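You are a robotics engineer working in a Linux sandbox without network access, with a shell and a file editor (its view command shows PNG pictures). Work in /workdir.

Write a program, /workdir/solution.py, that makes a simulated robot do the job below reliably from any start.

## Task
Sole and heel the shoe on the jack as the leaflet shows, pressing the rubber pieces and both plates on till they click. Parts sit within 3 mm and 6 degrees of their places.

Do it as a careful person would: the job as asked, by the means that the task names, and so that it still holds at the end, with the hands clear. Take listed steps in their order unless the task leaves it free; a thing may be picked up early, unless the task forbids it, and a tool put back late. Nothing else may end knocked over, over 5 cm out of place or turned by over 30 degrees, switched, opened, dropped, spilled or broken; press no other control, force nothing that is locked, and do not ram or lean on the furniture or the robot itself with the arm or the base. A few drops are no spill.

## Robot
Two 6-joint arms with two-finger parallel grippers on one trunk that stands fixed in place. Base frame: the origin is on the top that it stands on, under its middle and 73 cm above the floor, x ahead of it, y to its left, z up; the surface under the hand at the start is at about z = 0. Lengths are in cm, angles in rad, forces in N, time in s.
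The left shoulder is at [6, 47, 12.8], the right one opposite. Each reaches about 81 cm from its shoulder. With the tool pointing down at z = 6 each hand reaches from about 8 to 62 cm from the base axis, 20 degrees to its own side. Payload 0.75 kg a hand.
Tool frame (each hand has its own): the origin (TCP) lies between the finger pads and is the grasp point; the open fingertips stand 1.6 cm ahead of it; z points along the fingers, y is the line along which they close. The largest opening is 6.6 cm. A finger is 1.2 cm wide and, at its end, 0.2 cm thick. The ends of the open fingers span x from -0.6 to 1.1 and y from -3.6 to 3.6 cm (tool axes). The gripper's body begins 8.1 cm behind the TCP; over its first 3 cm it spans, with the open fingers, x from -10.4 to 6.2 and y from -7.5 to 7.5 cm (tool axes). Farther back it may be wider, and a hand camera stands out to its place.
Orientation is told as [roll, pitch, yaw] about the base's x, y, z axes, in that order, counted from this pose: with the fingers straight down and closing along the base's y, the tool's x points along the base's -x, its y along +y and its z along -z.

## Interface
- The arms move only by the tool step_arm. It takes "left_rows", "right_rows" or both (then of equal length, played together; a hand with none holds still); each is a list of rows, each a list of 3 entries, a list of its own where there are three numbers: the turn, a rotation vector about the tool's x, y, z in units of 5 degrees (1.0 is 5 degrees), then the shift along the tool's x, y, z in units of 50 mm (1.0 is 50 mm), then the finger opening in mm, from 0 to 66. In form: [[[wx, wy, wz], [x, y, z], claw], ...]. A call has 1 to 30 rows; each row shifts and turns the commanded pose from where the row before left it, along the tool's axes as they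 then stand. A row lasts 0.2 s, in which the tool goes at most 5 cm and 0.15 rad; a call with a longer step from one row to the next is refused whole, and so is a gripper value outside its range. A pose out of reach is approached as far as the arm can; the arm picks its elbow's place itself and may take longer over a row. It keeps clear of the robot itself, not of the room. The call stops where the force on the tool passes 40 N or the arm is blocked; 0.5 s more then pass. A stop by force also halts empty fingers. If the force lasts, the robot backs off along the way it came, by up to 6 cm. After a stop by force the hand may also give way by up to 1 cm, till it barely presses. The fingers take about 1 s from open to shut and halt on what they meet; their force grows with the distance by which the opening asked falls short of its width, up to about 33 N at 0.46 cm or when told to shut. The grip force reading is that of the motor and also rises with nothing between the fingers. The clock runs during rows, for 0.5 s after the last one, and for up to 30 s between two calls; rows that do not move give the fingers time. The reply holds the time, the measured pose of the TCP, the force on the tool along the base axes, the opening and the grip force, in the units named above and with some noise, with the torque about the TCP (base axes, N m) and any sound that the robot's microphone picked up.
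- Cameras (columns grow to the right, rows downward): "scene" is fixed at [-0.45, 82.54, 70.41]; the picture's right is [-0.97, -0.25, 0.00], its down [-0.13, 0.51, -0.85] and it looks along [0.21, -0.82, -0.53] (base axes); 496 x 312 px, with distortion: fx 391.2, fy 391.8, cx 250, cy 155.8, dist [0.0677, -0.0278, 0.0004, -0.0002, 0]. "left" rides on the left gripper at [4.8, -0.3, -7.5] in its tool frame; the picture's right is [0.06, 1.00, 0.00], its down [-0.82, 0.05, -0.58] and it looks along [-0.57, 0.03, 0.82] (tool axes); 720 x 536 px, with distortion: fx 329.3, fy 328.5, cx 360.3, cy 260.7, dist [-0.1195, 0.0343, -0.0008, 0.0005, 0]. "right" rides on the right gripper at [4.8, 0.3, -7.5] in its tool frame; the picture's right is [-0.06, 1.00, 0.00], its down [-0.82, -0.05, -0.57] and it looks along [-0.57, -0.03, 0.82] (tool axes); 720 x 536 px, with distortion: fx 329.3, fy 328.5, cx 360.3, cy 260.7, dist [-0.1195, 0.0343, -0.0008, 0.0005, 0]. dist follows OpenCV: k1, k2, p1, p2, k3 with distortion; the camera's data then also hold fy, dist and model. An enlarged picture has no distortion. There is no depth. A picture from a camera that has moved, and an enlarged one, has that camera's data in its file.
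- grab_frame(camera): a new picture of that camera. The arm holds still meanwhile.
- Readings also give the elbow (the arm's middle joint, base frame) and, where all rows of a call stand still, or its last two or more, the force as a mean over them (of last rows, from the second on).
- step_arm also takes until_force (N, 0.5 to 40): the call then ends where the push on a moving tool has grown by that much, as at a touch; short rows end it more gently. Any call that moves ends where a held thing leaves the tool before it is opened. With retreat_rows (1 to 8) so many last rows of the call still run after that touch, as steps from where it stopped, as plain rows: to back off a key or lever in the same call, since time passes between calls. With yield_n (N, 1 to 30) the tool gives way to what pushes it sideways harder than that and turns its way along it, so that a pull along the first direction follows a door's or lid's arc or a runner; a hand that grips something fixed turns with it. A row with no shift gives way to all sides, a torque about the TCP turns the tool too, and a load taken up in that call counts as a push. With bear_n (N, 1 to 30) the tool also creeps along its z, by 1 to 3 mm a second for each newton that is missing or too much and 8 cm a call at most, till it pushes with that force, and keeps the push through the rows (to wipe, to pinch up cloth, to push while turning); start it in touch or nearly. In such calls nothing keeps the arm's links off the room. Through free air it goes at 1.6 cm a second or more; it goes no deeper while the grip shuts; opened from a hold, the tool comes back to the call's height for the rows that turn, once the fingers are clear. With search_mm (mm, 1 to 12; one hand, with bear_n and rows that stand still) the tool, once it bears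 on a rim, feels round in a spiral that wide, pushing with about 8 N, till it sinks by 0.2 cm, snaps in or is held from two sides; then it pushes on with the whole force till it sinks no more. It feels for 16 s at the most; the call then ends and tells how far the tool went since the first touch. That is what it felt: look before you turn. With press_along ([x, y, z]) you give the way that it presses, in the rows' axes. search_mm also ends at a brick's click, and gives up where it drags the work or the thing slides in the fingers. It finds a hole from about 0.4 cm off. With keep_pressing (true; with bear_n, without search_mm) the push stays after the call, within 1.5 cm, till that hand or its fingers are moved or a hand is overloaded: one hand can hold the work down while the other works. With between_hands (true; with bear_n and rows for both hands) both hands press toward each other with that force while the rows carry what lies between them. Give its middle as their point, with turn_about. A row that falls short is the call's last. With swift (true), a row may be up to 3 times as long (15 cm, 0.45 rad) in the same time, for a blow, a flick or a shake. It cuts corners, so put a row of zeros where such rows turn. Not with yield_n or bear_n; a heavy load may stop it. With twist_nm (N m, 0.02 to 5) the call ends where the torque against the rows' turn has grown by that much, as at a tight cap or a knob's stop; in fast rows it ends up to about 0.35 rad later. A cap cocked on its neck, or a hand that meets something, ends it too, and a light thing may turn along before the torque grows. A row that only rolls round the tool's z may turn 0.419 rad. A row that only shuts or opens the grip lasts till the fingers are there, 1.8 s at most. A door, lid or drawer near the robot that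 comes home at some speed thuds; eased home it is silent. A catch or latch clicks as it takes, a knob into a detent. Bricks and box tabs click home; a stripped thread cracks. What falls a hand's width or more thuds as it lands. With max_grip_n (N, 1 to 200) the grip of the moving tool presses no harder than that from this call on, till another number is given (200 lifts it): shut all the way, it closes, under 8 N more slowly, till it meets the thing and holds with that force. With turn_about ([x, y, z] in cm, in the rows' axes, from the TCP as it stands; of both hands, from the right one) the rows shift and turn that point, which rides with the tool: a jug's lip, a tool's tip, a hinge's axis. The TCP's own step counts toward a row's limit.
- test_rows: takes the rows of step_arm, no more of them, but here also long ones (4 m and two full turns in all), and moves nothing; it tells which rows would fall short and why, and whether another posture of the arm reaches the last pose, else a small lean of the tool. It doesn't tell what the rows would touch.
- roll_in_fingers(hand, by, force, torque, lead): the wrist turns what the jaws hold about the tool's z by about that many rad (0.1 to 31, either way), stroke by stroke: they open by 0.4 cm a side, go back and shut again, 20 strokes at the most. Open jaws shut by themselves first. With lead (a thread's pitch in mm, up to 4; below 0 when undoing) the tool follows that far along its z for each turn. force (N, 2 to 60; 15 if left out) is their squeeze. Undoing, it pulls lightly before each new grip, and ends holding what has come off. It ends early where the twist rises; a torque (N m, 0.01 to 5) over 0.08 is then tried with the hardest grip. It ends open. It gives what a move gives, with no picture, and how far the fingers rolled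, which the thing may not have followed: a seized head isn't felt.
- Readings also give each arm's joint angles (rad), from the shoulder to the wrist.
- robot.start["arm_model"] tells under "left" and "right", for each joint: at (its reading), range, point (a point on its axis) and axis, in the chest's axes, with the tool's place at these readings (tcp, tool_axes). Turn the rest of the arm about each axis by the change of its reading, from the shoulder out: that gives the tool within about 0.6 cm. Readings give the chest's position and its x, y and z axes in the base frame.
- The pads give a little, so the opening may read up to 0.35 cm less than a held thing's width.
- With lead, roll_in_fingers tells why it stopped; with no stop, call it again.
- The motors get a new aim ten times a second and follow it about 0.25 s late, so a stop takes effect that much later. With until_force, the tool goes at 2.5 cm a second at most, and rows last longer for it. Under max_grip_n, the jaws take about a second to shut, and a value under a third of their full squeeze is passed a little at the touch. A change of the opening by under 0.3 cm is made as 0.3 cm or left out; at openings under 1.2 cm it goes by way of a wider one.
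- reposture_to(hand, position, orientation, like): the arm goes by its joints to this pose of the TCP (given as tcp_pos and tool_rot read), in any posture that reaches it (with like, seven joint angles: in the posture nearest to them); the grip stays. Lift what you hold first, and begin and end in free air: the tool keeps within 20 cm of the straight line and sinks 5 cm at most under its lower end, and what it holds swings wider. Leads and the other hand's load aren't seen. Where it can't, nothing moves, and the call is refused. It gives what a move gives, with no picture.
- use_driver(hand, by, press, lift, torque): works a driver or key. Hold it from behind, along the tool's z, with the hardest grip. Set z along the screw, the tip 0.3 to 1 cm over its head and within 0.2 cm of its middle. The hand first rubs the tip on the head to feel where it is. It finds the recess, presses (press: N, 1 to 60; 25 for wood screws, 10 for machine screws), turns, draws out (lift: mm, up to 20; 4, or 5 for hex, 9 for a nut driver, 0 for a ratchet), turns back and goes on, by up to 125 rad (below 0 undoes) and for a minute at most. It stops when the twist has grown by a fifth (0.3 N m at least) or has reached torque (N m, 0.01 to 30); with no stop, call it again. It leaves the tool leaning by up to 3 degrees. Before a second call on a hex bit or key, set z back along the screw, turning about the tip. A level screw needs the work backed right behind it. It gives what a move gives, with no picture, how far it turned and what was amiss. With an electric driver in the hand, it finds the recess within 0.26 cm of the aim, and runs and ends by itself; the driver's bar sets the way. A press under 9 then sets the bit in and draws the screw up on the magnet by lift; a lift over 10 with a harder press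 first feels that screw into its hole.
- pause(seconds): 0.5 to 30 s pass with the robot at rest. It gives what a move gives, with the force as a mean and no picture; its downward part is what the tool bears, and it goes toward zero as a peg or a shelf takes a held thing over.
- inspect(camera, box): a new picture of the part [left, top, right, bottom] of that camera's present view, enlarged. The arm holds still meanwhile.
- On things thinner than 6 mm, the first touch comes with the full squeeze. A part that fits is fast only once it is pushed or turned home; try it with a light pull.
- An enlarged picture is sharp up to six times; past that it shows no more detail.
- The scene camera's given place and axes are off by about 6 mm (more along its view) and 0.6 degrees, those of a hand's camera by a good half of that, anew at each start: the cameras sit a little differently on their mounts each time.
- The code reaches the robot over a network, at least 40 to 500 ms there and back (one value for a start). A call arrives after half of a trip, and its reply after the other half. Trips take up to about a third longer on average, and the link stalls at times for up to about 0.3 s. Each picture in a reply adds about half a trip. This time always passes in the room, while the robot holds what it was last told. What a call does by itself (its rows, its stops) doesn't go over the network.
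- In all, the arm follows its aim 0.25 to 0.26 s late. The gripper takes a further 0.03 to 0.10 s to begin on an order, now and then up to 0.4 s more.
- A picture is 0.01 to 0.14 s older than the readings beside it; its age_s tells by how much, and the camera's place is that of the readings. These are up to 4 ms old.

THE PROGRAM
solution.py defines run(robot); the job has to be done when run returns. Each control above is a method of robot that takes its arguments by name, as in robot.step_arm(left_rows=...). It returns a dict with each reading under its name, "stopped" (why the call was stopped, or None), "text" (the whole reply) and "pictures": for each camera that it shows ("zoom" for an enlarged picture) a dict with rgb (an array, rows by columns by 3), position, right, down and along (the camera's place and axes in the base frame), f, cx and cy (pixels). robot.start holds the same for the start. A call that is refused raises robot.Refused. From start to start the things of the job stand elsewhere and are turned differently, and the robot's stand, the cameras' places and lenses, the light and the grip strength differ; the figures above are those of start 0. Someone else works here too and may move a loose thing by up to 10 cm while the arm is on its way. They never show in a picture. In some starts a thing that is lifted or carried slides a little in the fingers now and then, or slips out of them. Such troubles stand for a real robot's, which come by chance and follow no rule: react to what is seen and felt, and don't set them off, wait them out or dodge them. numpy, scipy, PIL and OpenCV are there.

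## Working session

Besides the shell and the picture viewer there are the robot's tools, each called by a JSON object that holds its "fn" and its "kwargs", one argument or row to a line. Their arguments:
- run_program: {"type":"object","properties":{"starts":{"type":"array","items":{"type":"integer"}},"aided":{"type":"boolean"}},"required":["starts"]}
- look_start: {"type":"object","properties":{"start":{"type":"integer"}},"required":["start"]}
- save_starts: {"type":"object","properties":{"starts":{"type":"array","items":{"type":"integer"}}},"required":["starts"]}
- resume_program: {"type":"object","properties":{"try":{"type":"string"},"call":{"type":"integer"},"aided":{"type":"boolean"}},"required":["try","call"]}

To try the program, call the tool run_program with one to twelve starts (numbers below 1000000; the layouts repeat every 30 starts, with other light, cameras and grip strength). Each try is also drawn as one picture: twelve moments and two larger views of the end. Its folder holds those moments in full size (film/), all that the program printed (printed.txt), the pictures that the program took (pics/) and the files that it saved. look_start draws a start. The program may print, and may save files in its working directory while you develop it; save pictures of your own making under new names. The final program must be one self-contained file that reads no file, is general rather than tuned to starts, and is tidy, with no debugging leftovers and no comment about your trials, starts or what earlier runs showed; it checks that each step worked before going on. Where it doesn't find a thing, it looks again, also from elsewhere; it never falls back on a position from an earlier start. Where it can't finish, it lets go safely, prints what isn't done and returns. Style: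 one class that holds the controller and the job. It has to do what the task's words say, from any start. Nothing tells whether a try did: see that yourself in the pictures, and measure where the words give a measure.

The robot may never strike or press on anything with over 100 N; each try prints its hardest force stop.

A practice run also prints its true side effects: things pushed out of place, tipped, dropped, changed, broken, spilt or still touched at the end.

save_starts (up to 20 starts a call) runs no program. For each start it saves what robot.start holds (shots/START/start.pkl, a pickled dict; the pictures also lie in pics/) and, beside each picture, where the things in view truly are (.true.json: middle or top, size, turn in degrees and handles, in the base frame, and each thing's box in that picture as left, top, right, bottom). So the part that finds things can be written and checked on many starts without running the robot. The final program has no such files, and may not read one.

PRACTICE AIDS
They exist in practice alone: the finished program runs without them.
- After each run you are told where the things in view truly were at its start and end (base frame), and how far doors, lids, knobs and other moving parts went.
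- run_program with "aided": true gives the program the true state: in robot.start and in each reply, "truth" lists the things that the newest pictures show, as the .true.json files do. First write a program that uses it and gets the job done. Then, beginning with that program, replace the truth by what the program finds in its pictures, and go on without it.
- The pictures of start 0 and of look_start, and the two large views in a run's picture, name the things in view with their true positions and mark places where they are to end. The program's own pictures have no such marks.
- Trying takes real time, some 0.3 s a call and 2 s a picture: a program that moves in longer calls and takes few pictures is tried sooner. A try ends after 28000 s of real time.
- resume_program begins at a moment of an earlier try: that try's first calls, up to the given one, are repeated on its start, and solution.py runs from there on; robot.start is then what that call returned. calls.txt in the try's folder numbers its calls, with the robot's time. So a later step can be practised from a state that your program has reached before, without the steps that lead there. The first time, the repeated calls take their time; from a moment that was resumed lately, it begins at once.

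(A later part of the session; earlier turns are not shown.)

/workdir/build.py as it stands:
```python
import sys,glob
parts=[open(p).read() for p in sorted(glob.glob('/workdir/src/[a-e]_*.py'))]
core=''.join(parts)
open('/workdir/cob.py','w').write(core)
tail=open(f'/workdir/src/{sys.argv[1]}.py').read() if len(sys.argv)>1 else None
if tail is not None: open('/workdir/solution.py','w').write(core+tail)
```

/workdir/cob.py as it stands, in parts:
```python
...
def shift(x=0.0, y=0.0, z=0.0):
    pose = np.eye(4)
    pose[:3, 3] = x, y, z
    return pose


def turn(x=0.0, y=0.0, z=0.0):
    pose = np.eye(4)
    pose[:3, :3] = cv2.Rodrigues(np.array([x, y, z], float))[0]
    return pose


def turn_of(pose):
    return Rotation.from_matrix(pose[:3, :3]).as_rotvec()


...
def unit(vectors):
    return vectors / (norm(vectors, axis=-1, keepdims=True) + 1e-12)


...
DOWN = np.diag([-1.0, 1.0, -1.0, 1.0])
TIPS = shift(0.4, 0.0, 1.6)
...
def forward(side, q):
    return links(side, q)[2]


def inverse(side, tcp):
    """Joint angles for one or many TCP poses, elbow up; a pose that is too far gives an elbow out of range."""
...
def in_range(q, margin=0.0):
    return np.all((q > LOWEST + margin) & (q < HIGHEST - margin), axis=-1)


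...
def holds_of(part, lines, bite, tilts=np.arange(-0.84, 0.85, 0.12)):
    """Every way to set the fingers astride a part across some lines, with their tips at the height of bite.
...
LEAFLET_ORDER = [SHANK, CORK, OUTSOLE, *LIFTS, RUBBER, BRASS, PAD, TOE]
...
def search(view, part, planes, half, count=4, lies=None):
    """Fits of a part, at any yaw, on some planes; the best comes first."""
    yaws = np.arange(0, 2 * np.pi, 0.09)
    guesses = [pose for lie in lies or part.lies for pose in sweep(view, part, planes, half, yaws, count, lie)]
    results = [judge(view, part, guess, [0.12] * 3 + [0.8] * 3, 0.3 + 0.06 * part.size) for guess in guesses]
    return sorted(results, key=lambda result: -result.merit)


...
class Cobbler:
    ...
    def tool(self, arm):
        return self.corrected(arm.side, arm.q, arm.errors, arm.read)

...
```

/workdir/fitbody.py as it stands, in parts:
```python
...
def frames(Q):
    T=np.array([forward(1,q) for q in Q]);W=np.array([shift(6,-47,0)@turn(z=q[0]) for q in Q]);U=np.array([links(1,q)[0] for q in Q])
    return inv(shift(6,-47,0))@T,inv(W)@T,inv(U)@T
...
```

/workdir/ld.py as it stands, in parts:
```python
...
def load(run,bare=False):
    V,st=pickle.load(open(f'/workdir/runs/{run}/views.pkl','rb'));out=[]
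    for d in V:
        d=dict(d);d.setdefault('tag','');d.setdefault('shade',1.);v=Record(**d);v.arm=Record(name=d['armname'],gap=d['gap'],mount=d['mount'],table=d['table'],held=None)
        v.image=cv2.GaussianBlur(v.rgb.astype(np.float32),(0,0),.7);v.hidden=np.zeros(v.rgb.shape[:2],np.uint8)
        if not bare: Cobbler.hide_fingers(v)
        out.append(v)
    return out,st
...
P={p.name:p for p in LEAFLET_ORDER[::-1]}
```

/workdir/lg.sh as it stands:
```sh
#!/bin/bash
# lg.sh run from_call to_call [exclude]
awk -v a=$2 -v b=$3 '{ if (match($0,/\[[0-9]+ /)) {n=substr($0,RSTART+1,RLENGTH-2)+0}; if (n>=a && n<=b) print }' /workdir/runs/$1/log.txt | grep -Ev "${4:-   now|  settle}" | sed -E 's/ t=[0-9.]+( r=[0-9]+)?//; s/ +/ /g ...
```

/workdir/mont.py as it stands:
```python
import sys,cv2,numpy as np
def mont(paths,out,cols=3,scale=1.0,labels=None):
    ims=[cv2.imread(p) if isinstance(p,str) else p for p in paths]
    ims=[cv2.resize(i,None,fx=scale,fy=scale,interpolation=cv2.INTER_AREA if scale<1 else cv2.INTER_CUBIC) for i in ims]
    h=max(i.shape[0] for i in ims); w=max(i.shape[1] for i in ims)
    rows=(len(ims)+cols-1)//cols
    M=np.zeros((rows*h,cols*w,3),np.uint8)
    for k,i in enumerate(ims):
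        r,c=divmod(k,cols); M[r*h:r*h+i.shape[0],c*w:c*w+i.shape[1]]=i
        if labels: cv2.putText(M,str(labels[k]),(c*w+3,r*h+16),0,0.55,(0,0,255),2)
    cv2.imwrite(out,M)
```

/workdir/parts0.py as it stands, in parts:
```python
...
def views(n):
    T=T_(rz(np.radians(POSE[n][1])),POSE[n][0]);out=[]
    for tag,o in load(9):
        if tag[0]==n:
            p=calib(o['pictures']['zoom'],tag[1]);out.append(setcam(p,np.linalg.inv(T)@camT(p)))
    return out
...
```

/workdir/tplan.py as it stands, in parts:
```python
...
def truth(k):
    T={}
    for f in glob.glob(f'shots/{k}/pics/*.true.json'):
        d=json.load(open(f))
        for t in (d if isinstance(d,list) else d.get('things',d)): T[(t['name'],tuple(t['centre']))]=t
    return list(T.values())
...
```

```bash
cd /workdir; cat > an_guard.py <<'E'
from tplan import *
exec(open('fitbody.py').read().split('def seg')[0].split('\n',1)[1])
def box(L,c,half):
    b=np.abs(L-c)-half
    return norm(np.maximum(b,0),axis=-1)+np.minimum(b.max(axis=-1),0)
X=np.array([-0.2,3.1,-8.5,5.7,-8.8,5.6,-14.4,1.4,0.1,3.7,-2.2,3.2,3.,2.,-7.5,1.9,-1.9,-1.4,11.1,8.4,0.6,2.6,-0.2,3.6,3.8,2.3,1.6,6.,1.1,8.8,4.1,0.,-0.6,3.1])
def model(x,F,nh,nb,nw):
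    H=x[:4*nh].reshape(nh,4);P=np.vstack([H[:,:3],H[:,:3]*[1,-1,1]]);R=np.r_[H[:,3],H[:,3]]
    B=x[4*nh:].reshape(-1,6);out=[]
    for k,b in enumerate(B):
        f=F[0 if k<nb else 1];L=P@f[:,:3,:3].transpose(0,2,1)+f[:,None,:3,3]
        out.append((box(L,[b[0],0,b[1]],np.abs(b[2:5]))-R-b[5]).min(1))
    return np.array(out)
for k in range(30):
    for t in sorted(truth(k),key=lambda t:np.hypot(t['centre'][0]-6,t['centre'][1]+47))[:2]:
        if 'board' in t['name']: continue
        p=[p for p in LEAFLET_ORDER if p.name==t['name']][0]
        pose=shift(*t['centre'])@turn(z=np.radians(t['yaw']))@shift(z=-.3)
        H=holds_of(p,p.grips[:1],p.bite);m=H.up[:,2]>.9
        out=[]
        for T in(H.tool[m],H.gate[m]):
            Q=inverse(1,pose@T@inv(TIPS));g=model(X,frames(Q),4,2,1).min(0);out.append(np.where(in_range(Q,.05),g,-9))
        g=np.minimum(*out).reshape(2,-1)
        if g[:,7].max()<3: print(k,t['name'][:8],' '.join('%4.1f'%v if v>-9 else '  - ' for v in g[0][::2]),'|',' '.join('%4.1f'%v if v>-9 else '  - ' for v in g[1][::2]))
E
python an_guard.py
```

```text
0 rubber h -0.9 -1.2 -1.4 -1.5 -1.9 -2.1 -2.8 -3.6 | -3.2 -2.4 -1.8 -1.5 -1.4 -1.3 -1.0 -0.8
0 tan heel  2.8  2.7  2.5  2.2  1.9  0.4   -    -  |   -  -0.3  1.3  2.2  2.4  2.6  2.8  2.8
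1 rubber h   -    -   1.1  0.4 -1.1   -    -    -  |   -    -    -  -0.1  1.0  1.5  1.5  1.4
2 rubber h  1.2  1.7  2.3  2.7  2.9  3.1  3.2  2.9 |  3.1  3.2  3.0  2.8  2.4  2.0  1.4  0.9
2 tan heel  2.0  2.4  2.4  2.2  2.1  1.8  1.5  1.2 |  1.4  1.7  2.0  2.2  2.3  2.4  2.1  1.7
3 rubber h  0.6  0.2 -0.4 -1.0 -1.7   -    -    -  |   -    -    -  -1.0 -0.5  0.0  0.6  0.3
4 steel to   -    -  -1.2  0.0  0.7  1.2  1.7  1.9 |  1.9  1.3  0.8  0.2 -0.7 -1.8   -    - 
4 rubber h   -    -    -    -    -    -    -    -  |   -    -    -   0.6  1.8  2.0  2.1  2.1
5 rubber h  0.5  0.4 -0.1 -0.6 -1.1 -2.1   -    -  |   -    -  -1.5 -0.6 -0.2  0.3  0.6  0.2
6 rubber h  1.0  1.1  1.2  0.8 -0.0 -1.1 -2.1   -  |   -  -1.6 -0.5  0.6  1.1  1.1  1.0  0.8
7 rubber h   -   1.5  1.2  0.5 -0.9   -    -    -  |   -    -    -   0.0  1.0  1.5  1.5  1.5
8 rubber h  0.4  0.3  0.1  0.0 -0.0 -0.2 -0.5 -0.6 | -0.5 -0.3 -0.0  0.0  0.1  0.3  0.4  0.3
8 tan heel  2.7  2.9  2.9  2.5  1.7  0.9 -0.0 -1.0 | -0.5  0.5  1.3  2.2  2.8  2.9  2.7  2.4
9 rubber h  0.5  0.6  0.1 -0.4 -0.9 -1.9 -2.7   -  |   -  -2.3 -1.4 -0.4 -0.0  0.4  0.5  0.2
11 tan heel -0.9 -0.5 -0.1  0.0  0.2  0.4  0.6  0.8 |  0.7  0.5  0.2  0.0 -0.1 -0.3 -0.7 -1.0
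11 brown he  1.1  1.2  1.2  1.1  0.6 -0.2 -0.7 -1.4 | -1.1 -0.5  0.2  1.0  1.1  1.2  1.1  0.9
12 rubber h  0.6  0.8  0.2 -0.4 -1.2   -    -    -  |   -    -    -  -0.5  0.1  0.6  0.6  0.3
13 rubber h  0.1 -0.5 -1.2 -1.8 -2.6   -    -    -  |   -    -    -  -1.9 -1.3 -0.7 -0.1  0.4
14 rubber h -2.9 -2.1 -1.6 -1.4 -1.2 -1.0 -0.7 -0.4 | -0.6 -0.9 -1.2 -1.4 -1.6 -1.9 -2.5 -3.3
14 tan heel -1.8 -2.0 -2.1 -2.2 -2.2 -2.1 -2.4 -3.0 | -2.7 -2.1 -2.2 -2.2 -2.1 -2.0 -1.9 -1.6
15 rubber h  2.0  2.0  1.9  1.7  1.5  0.3 -0.7 -1.5 | -1.2 -0.2  1.0  1.7  1.8  2.0  2.0  1.9
16 rubber h   -    -    -  -0.3   -    -    -    -  |   -    -    -    -   0.8  2.0  2.2  2.2
16 steel to   -    -   0.5  2.2  3.1  3.5  3.8  4.0 |  3.9  3.7  3.3  2.8  1.3 -0.5   -    - 
17 rubber h  0.2  0.4  0.7  0.6  0.6  0.6  0.3  0.1 |  0.2  0.4  0.7  0.6  0.6  0.5  0.2  0.2
17 tan heel  1.7  1.9  2.0  2.0  1.5  0.7 -0.1 -0.6 | -0.3  0.3  1.2  2.0  1.9  1.9  1.8  1.5
18 rubber h  0.2  0.0 -0.1 -0.3 -0.7 -1.0 -1.7 -2.4 | -2.0 -1.3 -0.6 -0.4 -0.1 -0.0  0.2  0.4
18 tan heel  3.2  3.1  3.0  2.7  2.5  1.2 -0.2   -  | -0.8  0.5  2.0  2.7  2.9  3.1  3.2  3.2
19 rubber h -1.2 -1.0 -1.0 -1.1 -1.2 -1.1 -1.5 -1.7 | -1.6 -1.2 -1.0 -1.1 -1.1 -1.0 -1.2 -1.2
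19 tan heel  1.0  1.2  1.3  1.1  0.3 -0.7 -1.6 -2.4 | -2.0 -1.2 -0.2  0.8  1.2  1.2  1.0  0.8
22 rubber h  1.3  1.5  1.8  1.8  1.7  1.5  1.3  1.2 |  1.2  1.4  1.7  1.7  1.7  1.7  1.3  1.2
22 tan heel  2.6  2.8  3.0  3.0  2.4  1.7  1.1  0.4 |  0.8  1.4  2.0  2.8  3.0  2.9  2.6  2.4
23 tan heel -1.4 -1.6 -1.6 -1.7 -1.6 -1.6 -1.7 -2.0 | -1.8 -1.7 -1.6 -1.7 -1.7 -1.6 -1.5 -1.3
23 rubber h -2.5 -1.5 -0.7 -0.3 -0.1  0.2  0.5  0.8 |  0.6  0.3 -0.0 -0.3 -0.7 -1.1 -2.1 -2.9
25 steel to -1.1 -0.7 -0.0  0.7  0.9  0.9  0.9  0.7 |  0.8  1.0  1.0  0.9  0.3 -0.4 -0.9 -1.2
26 rubber h -0.6 -0.7 -0.7 -0.6 -0.6 -0.7 -0.7 -1.0 | -0.8 -0.7 -0.6 -0.6 -0.7 -0.7 -0.6 -0.5
26 tan heel  2.7  2.5  2.3  1.9  1.6  0.3 -0.9 -1.8 | -1.4 -0.3  1.0  1.9  2.2  2.4  2.6  2.7
27 rubber h   -    -  -0.0 -0.8   -    -    -    -  |   -    -    -  -1.3 -0.1  0.5  1.2  1.3
28 rubber h  0.2 -0.2 -0.6 -1.0 -1.3 -1.8 -2.5 -3.2 | -2.9 -2.1 -1.5 -1.0 -0.7 -0.3  0.1 -0.1
29 rubber h   -   2.1  1.9  1.6  0.2   -    -    -  |   -    -    -   1.2  1.8  2.0  2.2  2.2
```

```bash
cd /workdir; ls shots/14/pics; python - <<'E'
import cv2,numpy as np,pickle
V,st=pickle.load(open('/workdir/runs/025_start0/views.pkl','rb'))
L=[d for d in V if 760<d['call']<800]
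print([d['call'] for d in L])
a=cv2.imread('/workdir/shots/14/pics/000_right.png') if True else None
ims=[cv2.resize(d['rgb'][:,:,::-1],(720,536)) for d in L[:3]]+[a]
cv2.imwrite('/workdir/v/a.png',np.vstack([np.hstack(ims[:2]),np.hstack(ims[2:4])]))
E
```

```text
000_left.json
000_left.png
000_left.true.json
000_right.json
000_right.png
000_right.true.json
000_scene.json
000_scene.png
000_scene.true.json
[763, 766, 768, 770, 785, 787, 789]
```

View /workdir/v/a.png

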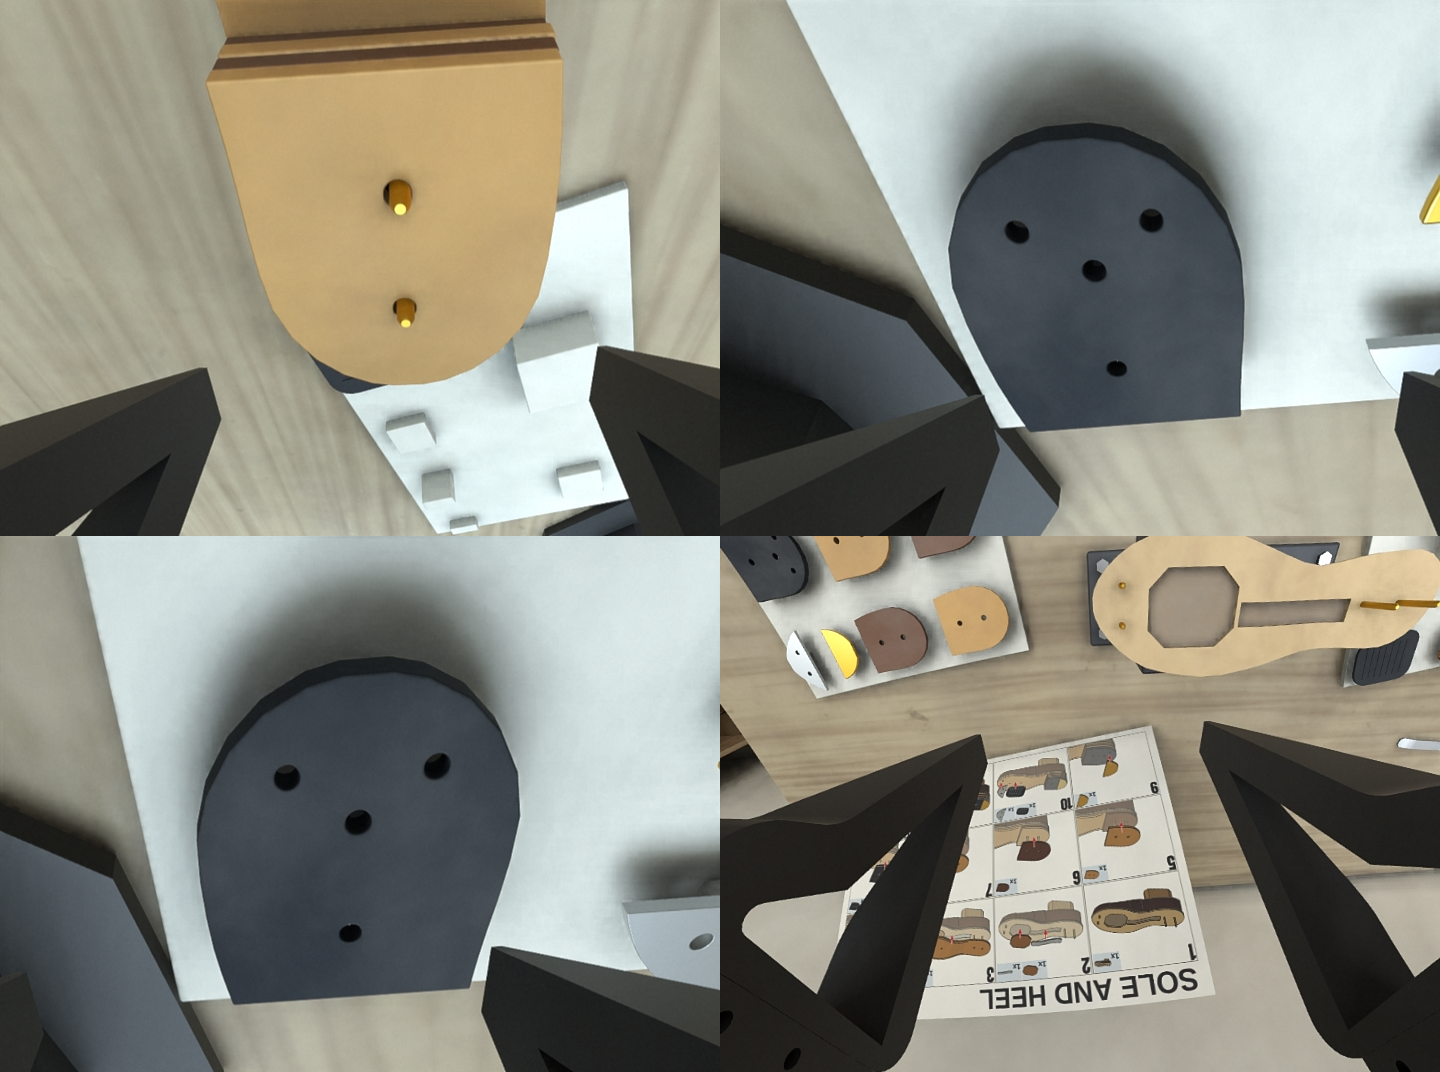

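{"fn": "look_start", "kwargs": {
  "start": 14
}}

```text
time: 0.0
left_tcp_pos: [30.08, 46.96, 32.6]
left_tool_rot: [0.002, 0.007, 0.002]
left_wrist_force: [0.3, 0.4, 0.0]
left_ft_torque: [0.0, 0.0, 0.0]
left_opening: 6.6
left_grasp_force: 0.0
left_joint angles: [0.002, -0.335, 0.0, 1.585, -0.002, 1.901, 0.002]
left_elbow: [1.8, 46.99, 43.1]
right_tcp_pos: [29.89, -19.11, 31.78]
right_tool_rot: [-0.009, 0.007, 0.0]
right_wrist_force: [0.0, 0.2, -0.1]
right_ft_torque: [0.01, 0.06, 0.01]
right_opening: 6.6
right_grasp_force: 0.1
right_joint angles: [0.862, 0.087, 0.0, 1.159, 0.0, 1.906, 0.86]
right_elbow: [11.5, -40.49, 42.21]
chest position: [0.0, 0.0, 12.8]
chest axes: [[1.0, -0.0004, 0.0], [0.0004, 1.0, 0.0], [0.0, 0.0, 1.0]]
pictures: runs/029_start14/pics/000_scene.png, runs/029_start14/pics/000_right.png, runs/029_start14/pics/000_left.png
```

View /workdir/runs/029_start14/pics/000_scene.png

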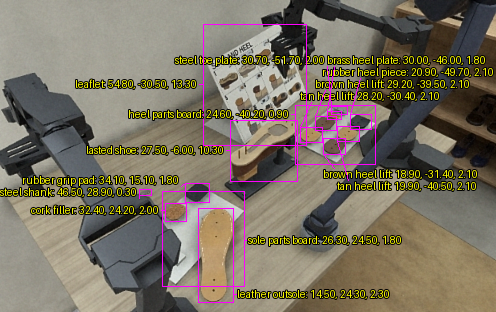

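```bash
cd /workdir; ls runs/025_start0/film; python - <<'E'
import cv2,numpy as np,pickle
V,st=pickle.load(open('/workdir/runs/025_start0/views.pkl','rb'))
print([(k,d['call']) for k,d in enumerate(V) if d['armname']=='right' and d['tool'][2,3]<12 ])
E
```

```text
00_0s.png
01_42s.png
02_88s.png
03_149s.png
04_207s.png
05_298s.png
06_459s.png
07_627s.png
08_819s.png
09_965s.png
10_1154s.png
11_1362s.png
[(56, 234), (57, 236), (58, 238), (77, 331), (78, 333), (79, 335), (98, 432), (99, 434), (100, 436), (109, 477), (110, 479), (111, 481), (120, 523), (121, 525), (122, 527), (141, 609), (142, 611), (143, 613), (161, 690), (162, 692), (163, 694), (181, 766), (182, 768), (183, 770), (184, 785), (185, 787), (186, 789), (187, 804), (188, 806), (189, 808), (190, 823), (191, 825), (192, 827), (193, 842), (194, 844), (195, 846)]
```

```bash
cd /workdir; python - <<'E'
import cv2,numpy as np,pickle
V,st=pickle.load(open('/workdir/runs/025_start0/views.pkl','rb'))
ims=[cv2.resize(V[k]['rgb'][:,:,::-1],(720,536)) for k in (141,161,184)]+[cv2.resize(cv2.imread('runs/025_start0/film/11_1362s.png'),(720,536))]
cv2.imwrite('/workdir/v/a.png',np.vstack([np.hstack(ims[:2]),np.hstack(ims[2:4])]))
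E
```

```text
(no output)
```

View /workdir/v/a.png

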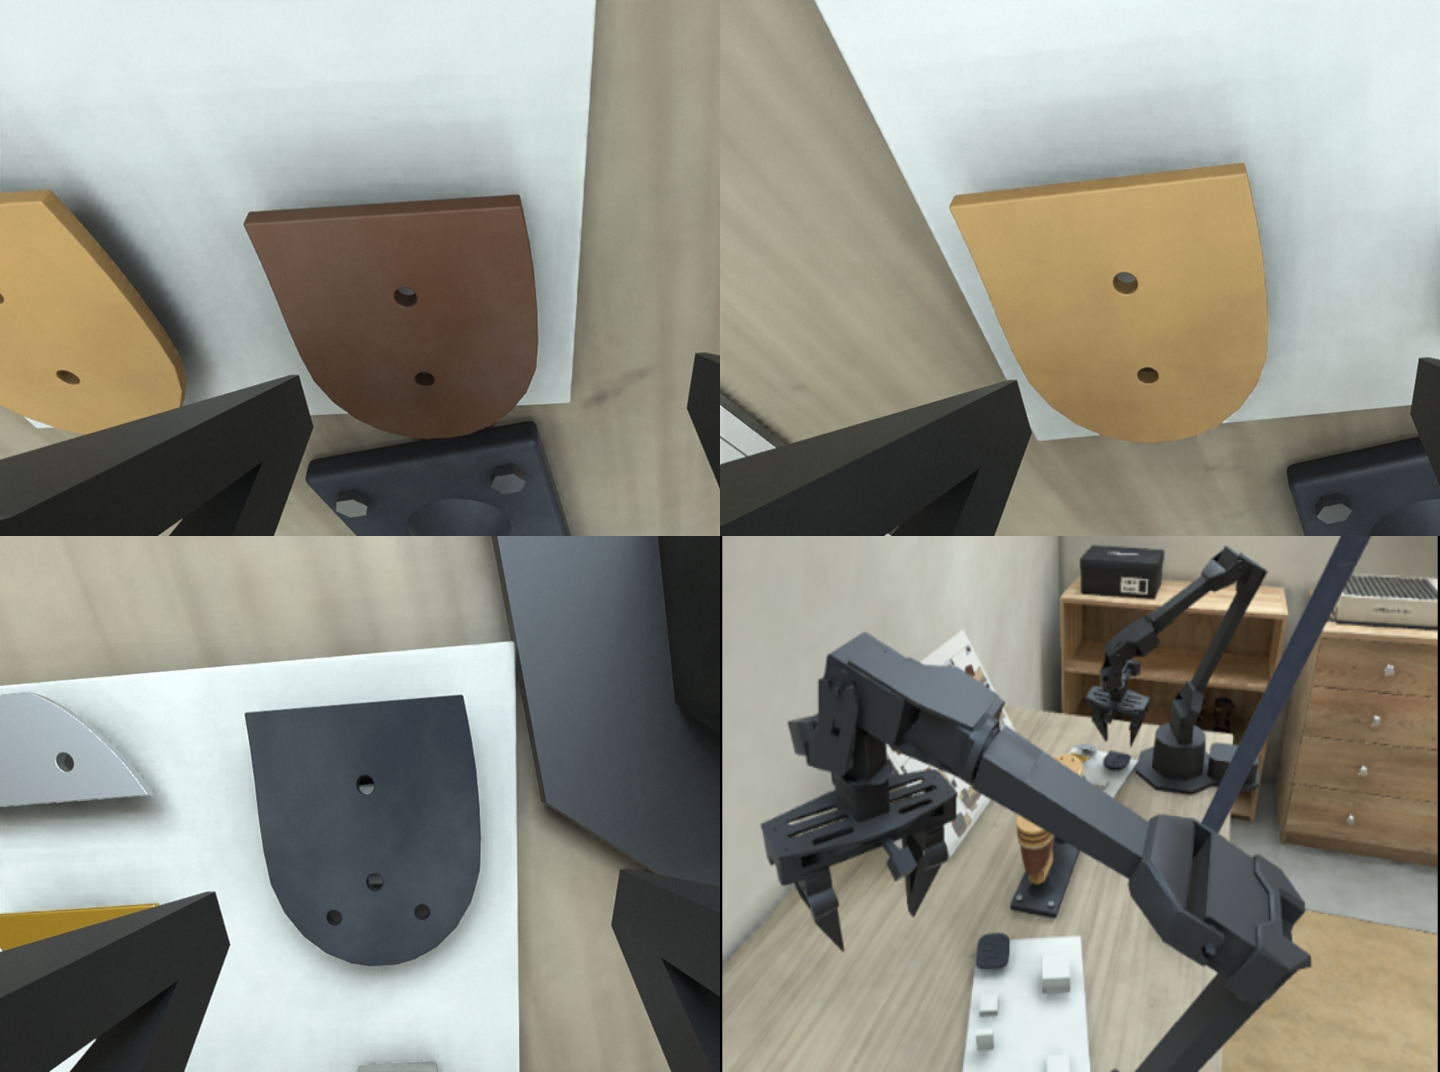

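```bash
cd /workdir; cat > mkprobe.py <<'E'
from tplan import *
cases=[]
for k,name in((0,'rubber'),(14,'rubber'),(14,'tan'),(19,'rubber'),(23,'tan'),(26,'rubber'),(13,'rubber'),(28,'rubber')):
    t=min((t for t in truth(k) if t['name'].startswith(name)),key=lambda t:np.hypot(t['centre'][0]-6,t['centre'][1]+47))
    pose=shift(*t['centre'])@turn(z=np.radians(t['yaw']))@shift(.5,0,-.15)
    u=unit((pose[:3,3]-[6,-47,0])*[1,1,0])
    for roll in(0,.2):
      for side in(0,np.pi):
        for tilt in(-1.15,-.8,-.4,0,.4,.8,1.15):
            sg=np.sign(pose[:3,1]@u)
            T=pose@shift(z=-3.1*np.sin(roll))@turn(x=-sg*roll)@turn(z=side)@shift(z=.5*abs(np.sin(tilt)))@turn(y=tilt)@DOWN@inv(TIPS)
            ds=np.linspace(5,-3,25)
            qs=[inverse(1,shift(*d*u)@T) for d in ds];qa=inverse(1,shift(*10*u+[0,0,10])@T)
            ok=in_range(np.array(qs),-.1)
            n=len(qs) if ok.all() else ok.argmin()
            if n>3 and in_range(qa,-.1) and np.abs(qa-qs[0]).max()<1.5: cases.append(((k,name,roll,side,tilt),qa,qs[:n],ds))
print(len(cases));pickle.dump(cases,open('cases.pkl','wb'))
E
python mkprobe.py; cat > src/x_probe.py <<'E'


import pickle,time
def run(robot):
    out=[];t0=time.time()
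    q0=np.delete(robot.start['right_joint angles'],2)
    for key,qa,qs,ds in pickle.load(open('/workdir/cases.pkl','rb')):
        P=[forward(1,q) for q in list(np.linspace(q0,qa,6))+qs]
        txt=[]
        for op in (66.,0.) if key[4]==0 else (66.,):
            rows=[[(turn_of(s)/np.radians(5)).tolist(),(s[:3,3]/5).tolist(),op] for s in (inv(a)@b for a,b in zip(P,P[1:]))]
            try: txt.append(robot.test_rows(right_rows=rows)['text'])
            except robot.Refused as e: txt.append('REF '+str(e))
        out.append((key,qs,ds,txt))
    pickle.dump(out,open('probe.pkl','wb'));print(len(out),time.time()-t0)
E
python build.py x_probe
```

```text
224
```

{"fn": "run_program", "kwargs": {
  "starts": [0]
}}

```text
start 0: the program ran to its end; ended at 50 s after 256 calls; force stops 0; side effects: none; picture: runs/030_start0/film.png
truly, at the start (base frame, cm): steel shank middle [40.0, 4.9, 0.3], turned -137.0 degrees; cork filler middle [28.2, 26.1, 2.0], turned -73.0 degrees; leather outsole middle [12.9, 15.5, 1.2], turned 155.0 degrees; brown heel lift middle [25.0, -25.0, 2.1], turned -101.0 degrees; tan heel lift middle [34.2, -26.8, 2.1], turned -101.0 degrees; brown heel lift middle [32.4, -35.8, 2.1], turned -101.0 degrees; tan heel lift middle [23.2, -34.0, 2.1], turned -101.0 degrees; rubber heel piece middle [21.4, -43.0, 2.1], turned -101.0 degrees; brass heel plate middle [31.1, -42.3, 1.8], turned -101.0 degrees; steel toe plate middle [30.1, -47.9, 2.0], turned -101.0 degrees; rubber grip pad middle [30.9, 17.3, 1.8], turned -73.0 degrees; lasted shoe middle [27.5, -6.0, 10.3], turned -90.0 degrees; heel parts board middle [27.7, -35.1, 0.9], turned -101.0 degrees; leaflet middle [57.0, -24.6, 13.3], turned -93.0 degrees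; sole parts board middle [22.0, 25.8, 1.8], turned -73.0 degrees
truly, at the end (base frame, cm): steel shank middle [40.0, 4.9, 0.3], turned -137.0 degrees; cork filler middle [28.2, 26.1, 2.0], turned -73.0 degrees; leather outsole middle [12.9, 15.5, 1.2], turned 155.0 degrees; brown heel lift middle [25.0, -25.0, 2.1], turned -101.0 degrees; tan heel lift middle [34.2, -26.8, 2.1], turned -101.0 degrees; brown heel lift middle [32.4, -35.8, 2.1], turned -101.0 degrees; tan heel lift middle [23.2, -34.0, 2.1], turned -101.0 degrees; rubber heel piece middle [21.4, -43.0, 2.1], turned -101.0 degrees; brass heel plate middle [31.1, -42.3, 1.8], turned -101.0 degrees; steel toe plate middle [30.1, -47.9, 2.0], turned -101.0 degrees; rubber grip pad middle [30.9, 17.3, 1.8], turned -73.0 degrees; lasted shoe middle [27.5, -6.0, 10.3], turned -90.0 degrees; heel parts board middle [27.7, -35.1, 0.9], turned -101.0 degrees; leaflet middle [57.0, -24.6, 13.3], turned -93.0 degrees; sole parts board middle [22.0, 25.8, 1.8], turned -73.0 degrees
224 165.6192364692688
```

```bash
cd /workdir; cat > an_probe3.py <<'E'
from ld import *
import re,collections
out=pickle.load(open('runs/030_start0/probe.pkl','rb'))
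tab=collections.defaultdict(dict);ok=[];bad=[]
def margin(t,qs,ds):
    m=re.search(r'fall short: row (\d+).*?\(row \d+: ([^;]*)',t)
    if not m: return '>%4.1f'%-ds[len(qs)-1],len(qs),False
    n=int(m.group(1))-6
    return ('%5.1f'%-(ds[n]+.17) if n>0 else '  <-5')if 'body' in m.group(2) else 'j%4.1f'%-ds[max(n,0)],n,'body' in m.group(2)
for key,qs,ds,txt in out:
    s,n,b=margin(txt[0],qs,ds);tab[key[:4]][key[4]]=s
    ok+=qs[:max(n,0)]
    if b and n>0: bad.append((qs[n],qs[n-1]))
    if len(txt)>1: tab[key[:4]][9]=margin(txt[1],qs,ds)[0]
for k,v in tab.items(): print('%2d %-6s %.1f %.0f'%k,' '.join(v[t] for t in sorted(v)))
pickle.dump((ok,bad),open('body3.pkl','wb'))
E
python an_probe3.py
```

```text
 0 rubber 0.0 0   1.5   0.8  -0.5  -1.5  -1.8  -4.5  -4.8  -1.5
 0 rubber 0.0 3   <-5  -4.2  -1.8  -1.5  -0.2   1.2   1.5  -1.5
 0 rubber 0.2 0   1.8   1.5   0.5  -0.2  -0.8  -3.2  -3.8  -0.2
 0 rubber 0.2 3  -3.8  -2.8  -0.5  -0.2   0.8   1.8   1.8  -0.2
14 rubber 0.0 0  -3.8  -3.8  -1.8  -1.8  -1.2  -0.2   0.5  -1.8
14 rubber 0.0 3   0.5  -0.5  -1.5  -1.8  -1.8  -4.2  -3.8  -1.8
14 rubber 0.2 0  -3.2  -1.8  -0.5  -0.5   0.2   0.8   1.2  -0.5
14 rubber 0.2 3   0.8   0.5  -0.2  -0.5  -0.8  -2.5  -3.2  -0.5
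14 tan    0.0 0   0.5  -0.5  -1.5  -2.2  -2.2  -3.5  -3.5  -2.2
14 tan    0.0 3  -3.5  -3.5  -2.2  -2.2  -1.2   0.2   0.5  -2.2
14 tan    0.2 0   1.2   0.8  -0.2  -0.8  -0.8  -2.2  -2.8  -0.8
14 tan    0.2 3  -2.5  -1.8  -0.8  -0.8   0.2   0.8   1.2  -0.8
19 rubber 0.0 0   0.2  -0.5  -0.8  -0.8  -1.2  -2.2  -2.2  -0.8
19 rubber 0.0 3  -2.2  -2.5  -1.2  -0.8  -0.8  -0.5   0.2  -0.8
19 rubber 0.2 0   1.2   0.8   0.5   0.5  -0.2  -0.8  -0.8   0.5
19 rubber 0.2 3  -0.8  -0.8  -0.2   0.5   0.5   0.8   1.2   0.5
23 tan    0.0 0   0.8  -0.2  -1.2  -1.5  -1.5  -2.2  -2.5  -1.5
23 tan    0.0 3  -2.5  -2.2  -1.5  -1.5  -0.8   0.5   1.2  -1.5
23 tan    0.2 0   1.2   0.8   0.2  -0.5  -0.5  -1.2  -1.5  -0.5
23 tan    0.2 3  -1.2  -0.8  -0.5  -0.2   0.2   1.2   1.2  -0.2
26 rubber 0.0 0   1.5   0.5  -0.2  -0.5  -0.5  -1.5  -1.5  -0.5
26 rubber 0.0 3  -1.5  -1.5  -0.5  -0.8  -0.2   0.8   1.5  -0.8
26 rubber 0.2 0   2.2   1.5   1.2   0.8   0.8  -0.2  -0.5   0.8
26 rubber 0.2 3  -0.2   0.2   0.8   0.8   1.2   1.8   2.2   0.8
13 rubber 0.0 0   2.8   2.5   1.5  -1.2  -3.5   <-5   <-5  -1.2
13 rubber 0.0 3   <-5   <-5  -2.8  -0.8   2.5   2.8 > 3.0  -0.8
13 rubber 0.2 0   2.5   2.5   1.8  -0.5  -2.5   <-5   <-5  -0.5
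13 rubber 0.2 3   <-5  -4.2  -2.2   0.2   2.5   2.8   2.8   0.2
28 rubber 0.0 0   2.8   2.5   0.8  -0.8  -2.2  -4.2  -4.2  -0.8
28 rubber 0.0 3  -4.2  -3.8  -1.8  -0.5   1.5   2.8 > 3.0  -0.5
28 rubber 0.2 0   2.8   2.8   1.8   0.2  -0.8  -2.8  -3.5   0.2
28 rubber 0.2 3  -3.2  -1.8  -0.8   0.5   2.5   2.8 > 3.0   0.5
```

```bash
cd /workdir; cat > fitbody3.py <<'E'
from ld import *
from scipy.optimize import least_squares
from multiprocessing import Pool
ok,bad=pickle.load(open('body2.pkl','rb'));ok3,bad3=pickle.load(open('body3.pkl','rb'))
mid=np.array([(q+p)/2 for q,p in bad+bad3]);okq=np.array(ok[::60]+ok3[::30])
fr=lambda Q:inv(shift(6,-47,0))@np.array([forward(1,q) for q in Q])
FM,FO=fr(mid),fr(okq)
def model(x,f,nh,kinds):
    H=x[:4*nh].reshape(nh,4);P=np.vstack([H[:,:3],H[:,:3]*[1,-1,1]]);R=np.r_[H[:,3],H[:,3]]
    L=P@f[:,:3,:3].transpose(0,2,1)+f[:,None,:3,3];out=[]
    for k,b in zip(kinds,x[4*nh:].reshape(-1,4)):
        if k=='b': d=np.abs(L)-b[:3]
        else: d=np.stack([np.hypot(L[...,0]-b[1],L[...,1])-b[0],L[...,2]-b[2]],-1)
        out.append((norm(np.maximum(d,0),axis=2)+np.minimum(d.max(axis=2),0)-R-b[3]).min(1))
    return np.array(out)
def trial(a):
    nh,kinds,seed=a;g=np.random.default_rng(seed)
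    H=np.array([[0,3.4,-9,5],[0,3,-2,3],[-8,1,-12,2],[4,1,-9,2],[0,4,-5,2]])[:nh]
    B=[{'b':[10,9,1,1],'c':[9,0,1,1],'t':[5,0,8,2],'u':[3,0,18,2]}[k] for k in kinds]
    x0=np.r_[H.ravel(),np.ravel(B)].astype(float);x0=x0+g.normal(0,1,len(x0))*(seed>0)
    res=lambda x:np.r_[model(x,FM,nh,kinds).min(0),np.minimum(model(x,FO,nh,kinds).min(0),0),(x-x0)*.05]
    r=least_squares(res,x0,max_nfev=40)
    d=model(r.x,FM,nh,kinds)
    return a,d.min(0).std(),np.percentile(d.min(0),[0,1,99,100]),np.bincount(d.argmin(0)),r.x,d.min(0)[len(bad):].std()
with Pool(2) as p: R=p.map(trial,[(nh,k,s) for nh in(2,3,4) for k in('t','bt','ct','ctu','btu') for s in range(3)])
for r in sorted(R,key=lambda r:r[1])[:8]+sorted([r for r in R if r[0][0]==2],key=lambda r:r[1])[:4]: print(r[0],'%.2f %.2f'%(r[1],r[5]),r[2],r[3],'\n  ',r[4].round(1))
E
time OMP_NUM_THREADS=1 python fitbody3.py
```

```text
(3, 'btu', 2) 0.37 0.35 [-1.395 -0.849  0.911  1.498] [249  11 431] 
   [  0.1   2.9  -5.2   2.4   0.2   3.2  -0.4   0.7  -0.5  -3.1 -10.1   3.8  14.1  11.1   3.4  -0.7   6.6  -6.9  12.6   5.4  12.8   0.4   9.9  -1.4]
(4, 'btu', 1) 0.41 0.40 [-1.28  -0.954  0.944  1.188] [234 456   1] 
   [ -0.2   3.5  -8.8   5.2   0.2   3.4  -0.7   2.5 -10.    5.4 -15.4   2.    3.3   0.8  -9.5   2.6  13.7  12.8   3.7  -2.5   2.9   0.7   5.8   6.5  -0.1  -2.2  17.6   1.1]
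(4, 'bt', 1) 0.41 0.40 [-1.283 -0.955  0.945  1.201] [234 457] 
   [ -0.2   3.5  -8.7   5.2   0.2   3.4  -0.7   2.6 -10.9   6.1 -15.8   1.9   1.8   2.3  -8.1   2.9  13.7  12.8   3.7  -2.6   2.8   0.7   5.8   6.6]
(3, 'bt', 2) 0.41 0.40 [-1.28  -0.954  0.942  1.193] [236 455] 
   [ -0.2   3.4  -8.7   5.7   0.2   3.4  -0.7   3.  -11.7   6.9 -13.6   0.1  13.6  12.7   3.6  -3.    3.1   0.7   5.9   5.8]
(3, 'bt', 1) 0.41 0.40 [-1.28  -0.958  0.94   1.192] [237 454] 
   [ -0.2   3.4  -8.8   5.6   0.2   3.4  -0.7   3.  -10.8   6.3 -13.9   0.8  13.6  12.7   3.6  -2.9   3.1   0.7   5.9   5.8]
(4, 'btu', 0) 0.41 0.40 [-1.538 -1.165  0.856  2.152] [362 106 223] 
   [ -0.    2.9  -6.4   7.7   0.4   3.6  -0.2   5.3  -3.7   4.    0.9   2.5   4.    1.   -9.    2.   11.    8.6 -22.5  20.3   9.2   0.7   7.1  -3.3  12.5   0.4  10.8  -6.4]
(4, 'btu', 2) 0.42 0.41 [-1.319 -0.928  0.924  1.146] [177 511   3] 
   [ -0.1   3.4  -8.4   4.5   0.2   3.5  -0.8   1.8 -10.8   4.5 -16.5   2.6   3.6   0.2  -8.6   1.8  13.4  10.9   4.   -2.    3.9   0.5   5.9   6.4   1.    0.2  20.1  -0.7]
(3, 'btu', 0) 0.42 0.41 [-1.578 -1.184  0.857  2.404] [379   0 312] 
   [  0.    3.   -5.8   7.7   0.4   3.6  -0.2   5.5  -3.7   4.    0.9   2.8  10.9   8.8 -23.5  21.1   9.4   0.5   6.3  -3.5  12.5   0.5  10.4  -6.6]
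(2, 'bt', 1) 0.44 0.41 [-1.367 -0.958  0.974  2.293] [199 492] 
   [-0.2  3.2 -9.   4.9  0.2  3.4 -0.8  2.  13.9 11.7  4.2 -2.5  4.1  0.5  6.1  6.2]
(2, 'btu', 0) 0.44 0.42 [-1.329 -0.956  1.019  2.239] [182 507   2] 
   [-0.2  3.1 -9.   5.8  0.2  3.6 -1.   2.7 13.1 10.6  3.9 -2.7  5.   0.4  6.2  4.5  4.7 -5.5 18.   3.7]
(2, 'btu', 1) 0.44 0.41 [-1.373 -0.976  1.03   2.263] [193 496   2] 
   [-0.2  3.1 -8.9  5.4  0.2  3.5 -0.8  2.3 13.4 10.6  3.6 -2.2  4.3  0.4  6.1  5.6  4.1 -3.5 17.2  2.8]
(2, 'bt', 2) 0.44 0.43 [-1.374 -0.965  1.045  2.194] [211 480] 
   [-0.3  3.3 -9.2  4.8  0.2  3.5 -1.1  2.  13.5 12.1  3.9 -2.   5.3  0.5  6.4  5. ]
real	0m26.982s
user	0m51.934s
sys	0m0.164s
```

```bash
cd /workdir; cp -r src src_v4; cat ed.py; cat sv.py; ./lg.sh 025_start1 160 260 "readgap|route|settle" | cut -c1-150
```

```text
def sub(path,old,new,count=1):
    path='/workdir/src/'+path;s=open(path).read();assert s.count(old)>=1,(path,old);open(path,'w').write(s.replace(old,new,count))
def between(path,a,b,new):
    path='/workdir/src/'+path;s=open(path).read();i=s.index(a);j=s.index(b,i);open(path,'w').write(s[:i]+new+s[j:])
A,B,C,D,E,F='a_base.py','b_shapes.py','c_vision.py','d_control.py','e_job.py','e_job2.py'
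"""sv.py run n n n ... : montage of views with the believed poses"""
from ld import *
from mont import mont
import sys
def show(v,dots=True):
    im=bgr(v)
    if dots:
        A=sketch(pieces=[(SHOE,SHOE.seat)] if not v.placed else [(LEAFLET_ORDER[k],m) for k,m in v.placed[:1]+v.placed[1:][-1:]]);draw(im,v,A,v.shoe,(0,255,0))
        if v.held: draw(im,v,P[v.held[0]],v.tool@v.held[1],(0,0,255))
        for p,m in zip(LEAFLET_ORDER,v.things):
            if m is not None and m[2,3]<10 and carry(inv(v.pose),m[:3,3])[2]>2: draw(im,v,p,m,(255,0,0))
        for u in project(v,carry(v.tool,finger_model(v.gap).marks)): cv2.circle(im,tuple(int(x) for x in u),1,(0,255,255),-1)
    return im
if __name__=='__main__':
    V,st=load(sys.argv[1]);N=sys.argv[2:]
    mont([show(V[int(n.rstrip('r'))],not n.endswith('r')) for n in N],'v/a.png',2 if len(N)<5 else 3,1 if len(N)<5 else .85,N)
[164] comb miss .4 gap .0 [ .007 -.01 -.002 -.025 -.033 .083]
[168] seat 34 cork filler sup .89 merit .86 colour .91
[168] shoe 34 sup .80 seen .31 [-. -. .001 .025 .018 -.013]
[168] lies [-.007 -.008 . -.017 -.278 .384] astray .50
[168] CHECKPOINT 168 leather outsole
[168] plan leather outsole left cost .16 tilt 7 [-3.796 .275 -1.173] w 5.60 
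[172] examine 35 leather outsole merit .76 sup .85 seen .66 [16.754 28.408 1.24 ] slant 4.0
[174] examine 36 leather outsole merit .79 sup .88 seen .72 [16.783 28.443 1.25 ] slant 4.0
[176] examine 37 leather outsole merit .85 sup .91 seen .73 [16.784 28.416 1.25 ] slant 4.0
[179] lower [ .002 -. -.001 .014 .025 .008] [ .4 -1.4 4.8]
[179] at part [ .002 -. -.001 .014 .025 .008] [ .4 -1.4 4.8]
[180] gripped 5.54 5.604 [-.002 -.001 .002 .013 -.023 .038] [ 1. -.5 5.6]
[183] hold 38 sup .32 seen .70 [-.014 .141 -.001 -.159 .228 -.017]
[183] HALT the leather outsole cannot be made out in the fingers
[186] lower [-.002 . .005 -.031 -.05 -.053] [ 2. -.7 7.6]
[193] plan leather outsole left cost .23 tilt 7 [-3.796 .275 -1.173] w 5.60 
[195] examine 39 leather outsole merit .74 sup .83 seen .66 [16.584 28.219 1.219] slant 4.6
[197] examine 40 leather outsole merit .77 sup .83 seen .72 [16.644 28.233 1.243] slant 4.7
[199] examine 41 leather outsole merit .84 sup .89 seen .73 [16.577 28.236 1.256] slant 4.7
[203] lower [-.005 -.007 -.004 .029 -.167 .04 ] [.2 2.6 5.1]
[203] at part [-.005 -.007 -.004 .029 -.167 .04 ] [.2 2.6 5.1]
[204] gripped 5.54 5.604 [ .003 . .007 .041 .099 -.007] [-1.2 -.2 6.2]
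[207] hold 42 sup .33 seen .71 [-.129 .155 .034 -.369 .451 -.028]
[207] HALT the leather outsole cannot be made out in the fingers
[210] lower [-.002 -. .006 .036 .174 .009] [ 1. -1. 9.6]
[217] plan leather outsole left cost .28 tilt 0 [-2.726 .346 -.873] w 5.87 
[219] examine 43 leather outsole merit .73 sup .83 seen .65 [16.229 27.964 1.193] slant 7.3
[221] examine 44 leather outsole merit .76 sup .84 seen .69 [16.287 28.025 1.243] slant 7.4
[223] examine 45 leather outsole merit .82 sup .90 seen .71 [16.263 28.04 1.246] slant 7.3
[227] lower [ .004 .005 -.002 -.053 .114 -.093] [ 1.8 -.7 6.1]
[227] at part [ .004 .005 -.002 -.053 .114 -.093] [ 1.8 -.7 6.1]
[228] gripped 5.8 5.866 [ .002 -. . -. .004 .032] [-.9 .7 11.5]
[231] hold 46 sup .87 seen .49 [ .002 -.319 .001 -.169 .023 .168]
[231] shoe 46 sup .80 seen .31 [ . -. .006 .032 .056 .004]
[234] hold 47 sup .84 seen .67 [ .002 .003 -.001 .002 -.007 .02 ]
[234] shoe 47 sup .00 seen .00 [-. .002 . .003 .001 . ]
[241] lower [-.003 -.003 -.005 -.077 .066 .314] [ 4.8 -8.5 -.6]
[242] hold 48 sup .85 seen .67 [-.002 .045 -. .013 -.001 -.031]
[242] thread (0, 0) miss 2.3 entry 3.08 [ .037 -.049 2.477 .034 -.033 2.355]
[244] hold 49 sup .82 seen .67 [ . .011 . -.009 -. -.004]
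[246] lower [-.005 -.007 -.002 -.039 .005 .034] [ 6.4 -12.2 2.4]
[251] seat 50 leather outsole sup .84 merit .77 colour .94
[251] shoe 50 sup .00 seen .00 [-. .002 . .003 .001 . ]
[251] lies [-.002 .003 -.004 -.044 -.042 .043] astray .13
[251] CHECKPOINT 251 brown heel lift
[251] plan brown heel lift right cost 1.12 tilt 34 [.754 .002 .382] w 6.13 
[254] examine 51 brown heel lift merit .91 sup .94 seen .92 [ 24.952 -16.404 2.012] slant .6
[256] examine 52 brown heel lift merit .90 sup .93 seen .92 [ 24.981 -16.409 1.989] slant .7
[258] examine 53 brown heel lift merit .81 sup .91 seen 1.00 [ 24.935 -16.315 2.014] slant .5
```

```bash
cd /workdir; python sv.py 025_start1 38 42 46 37
```

```text
(no output)
```

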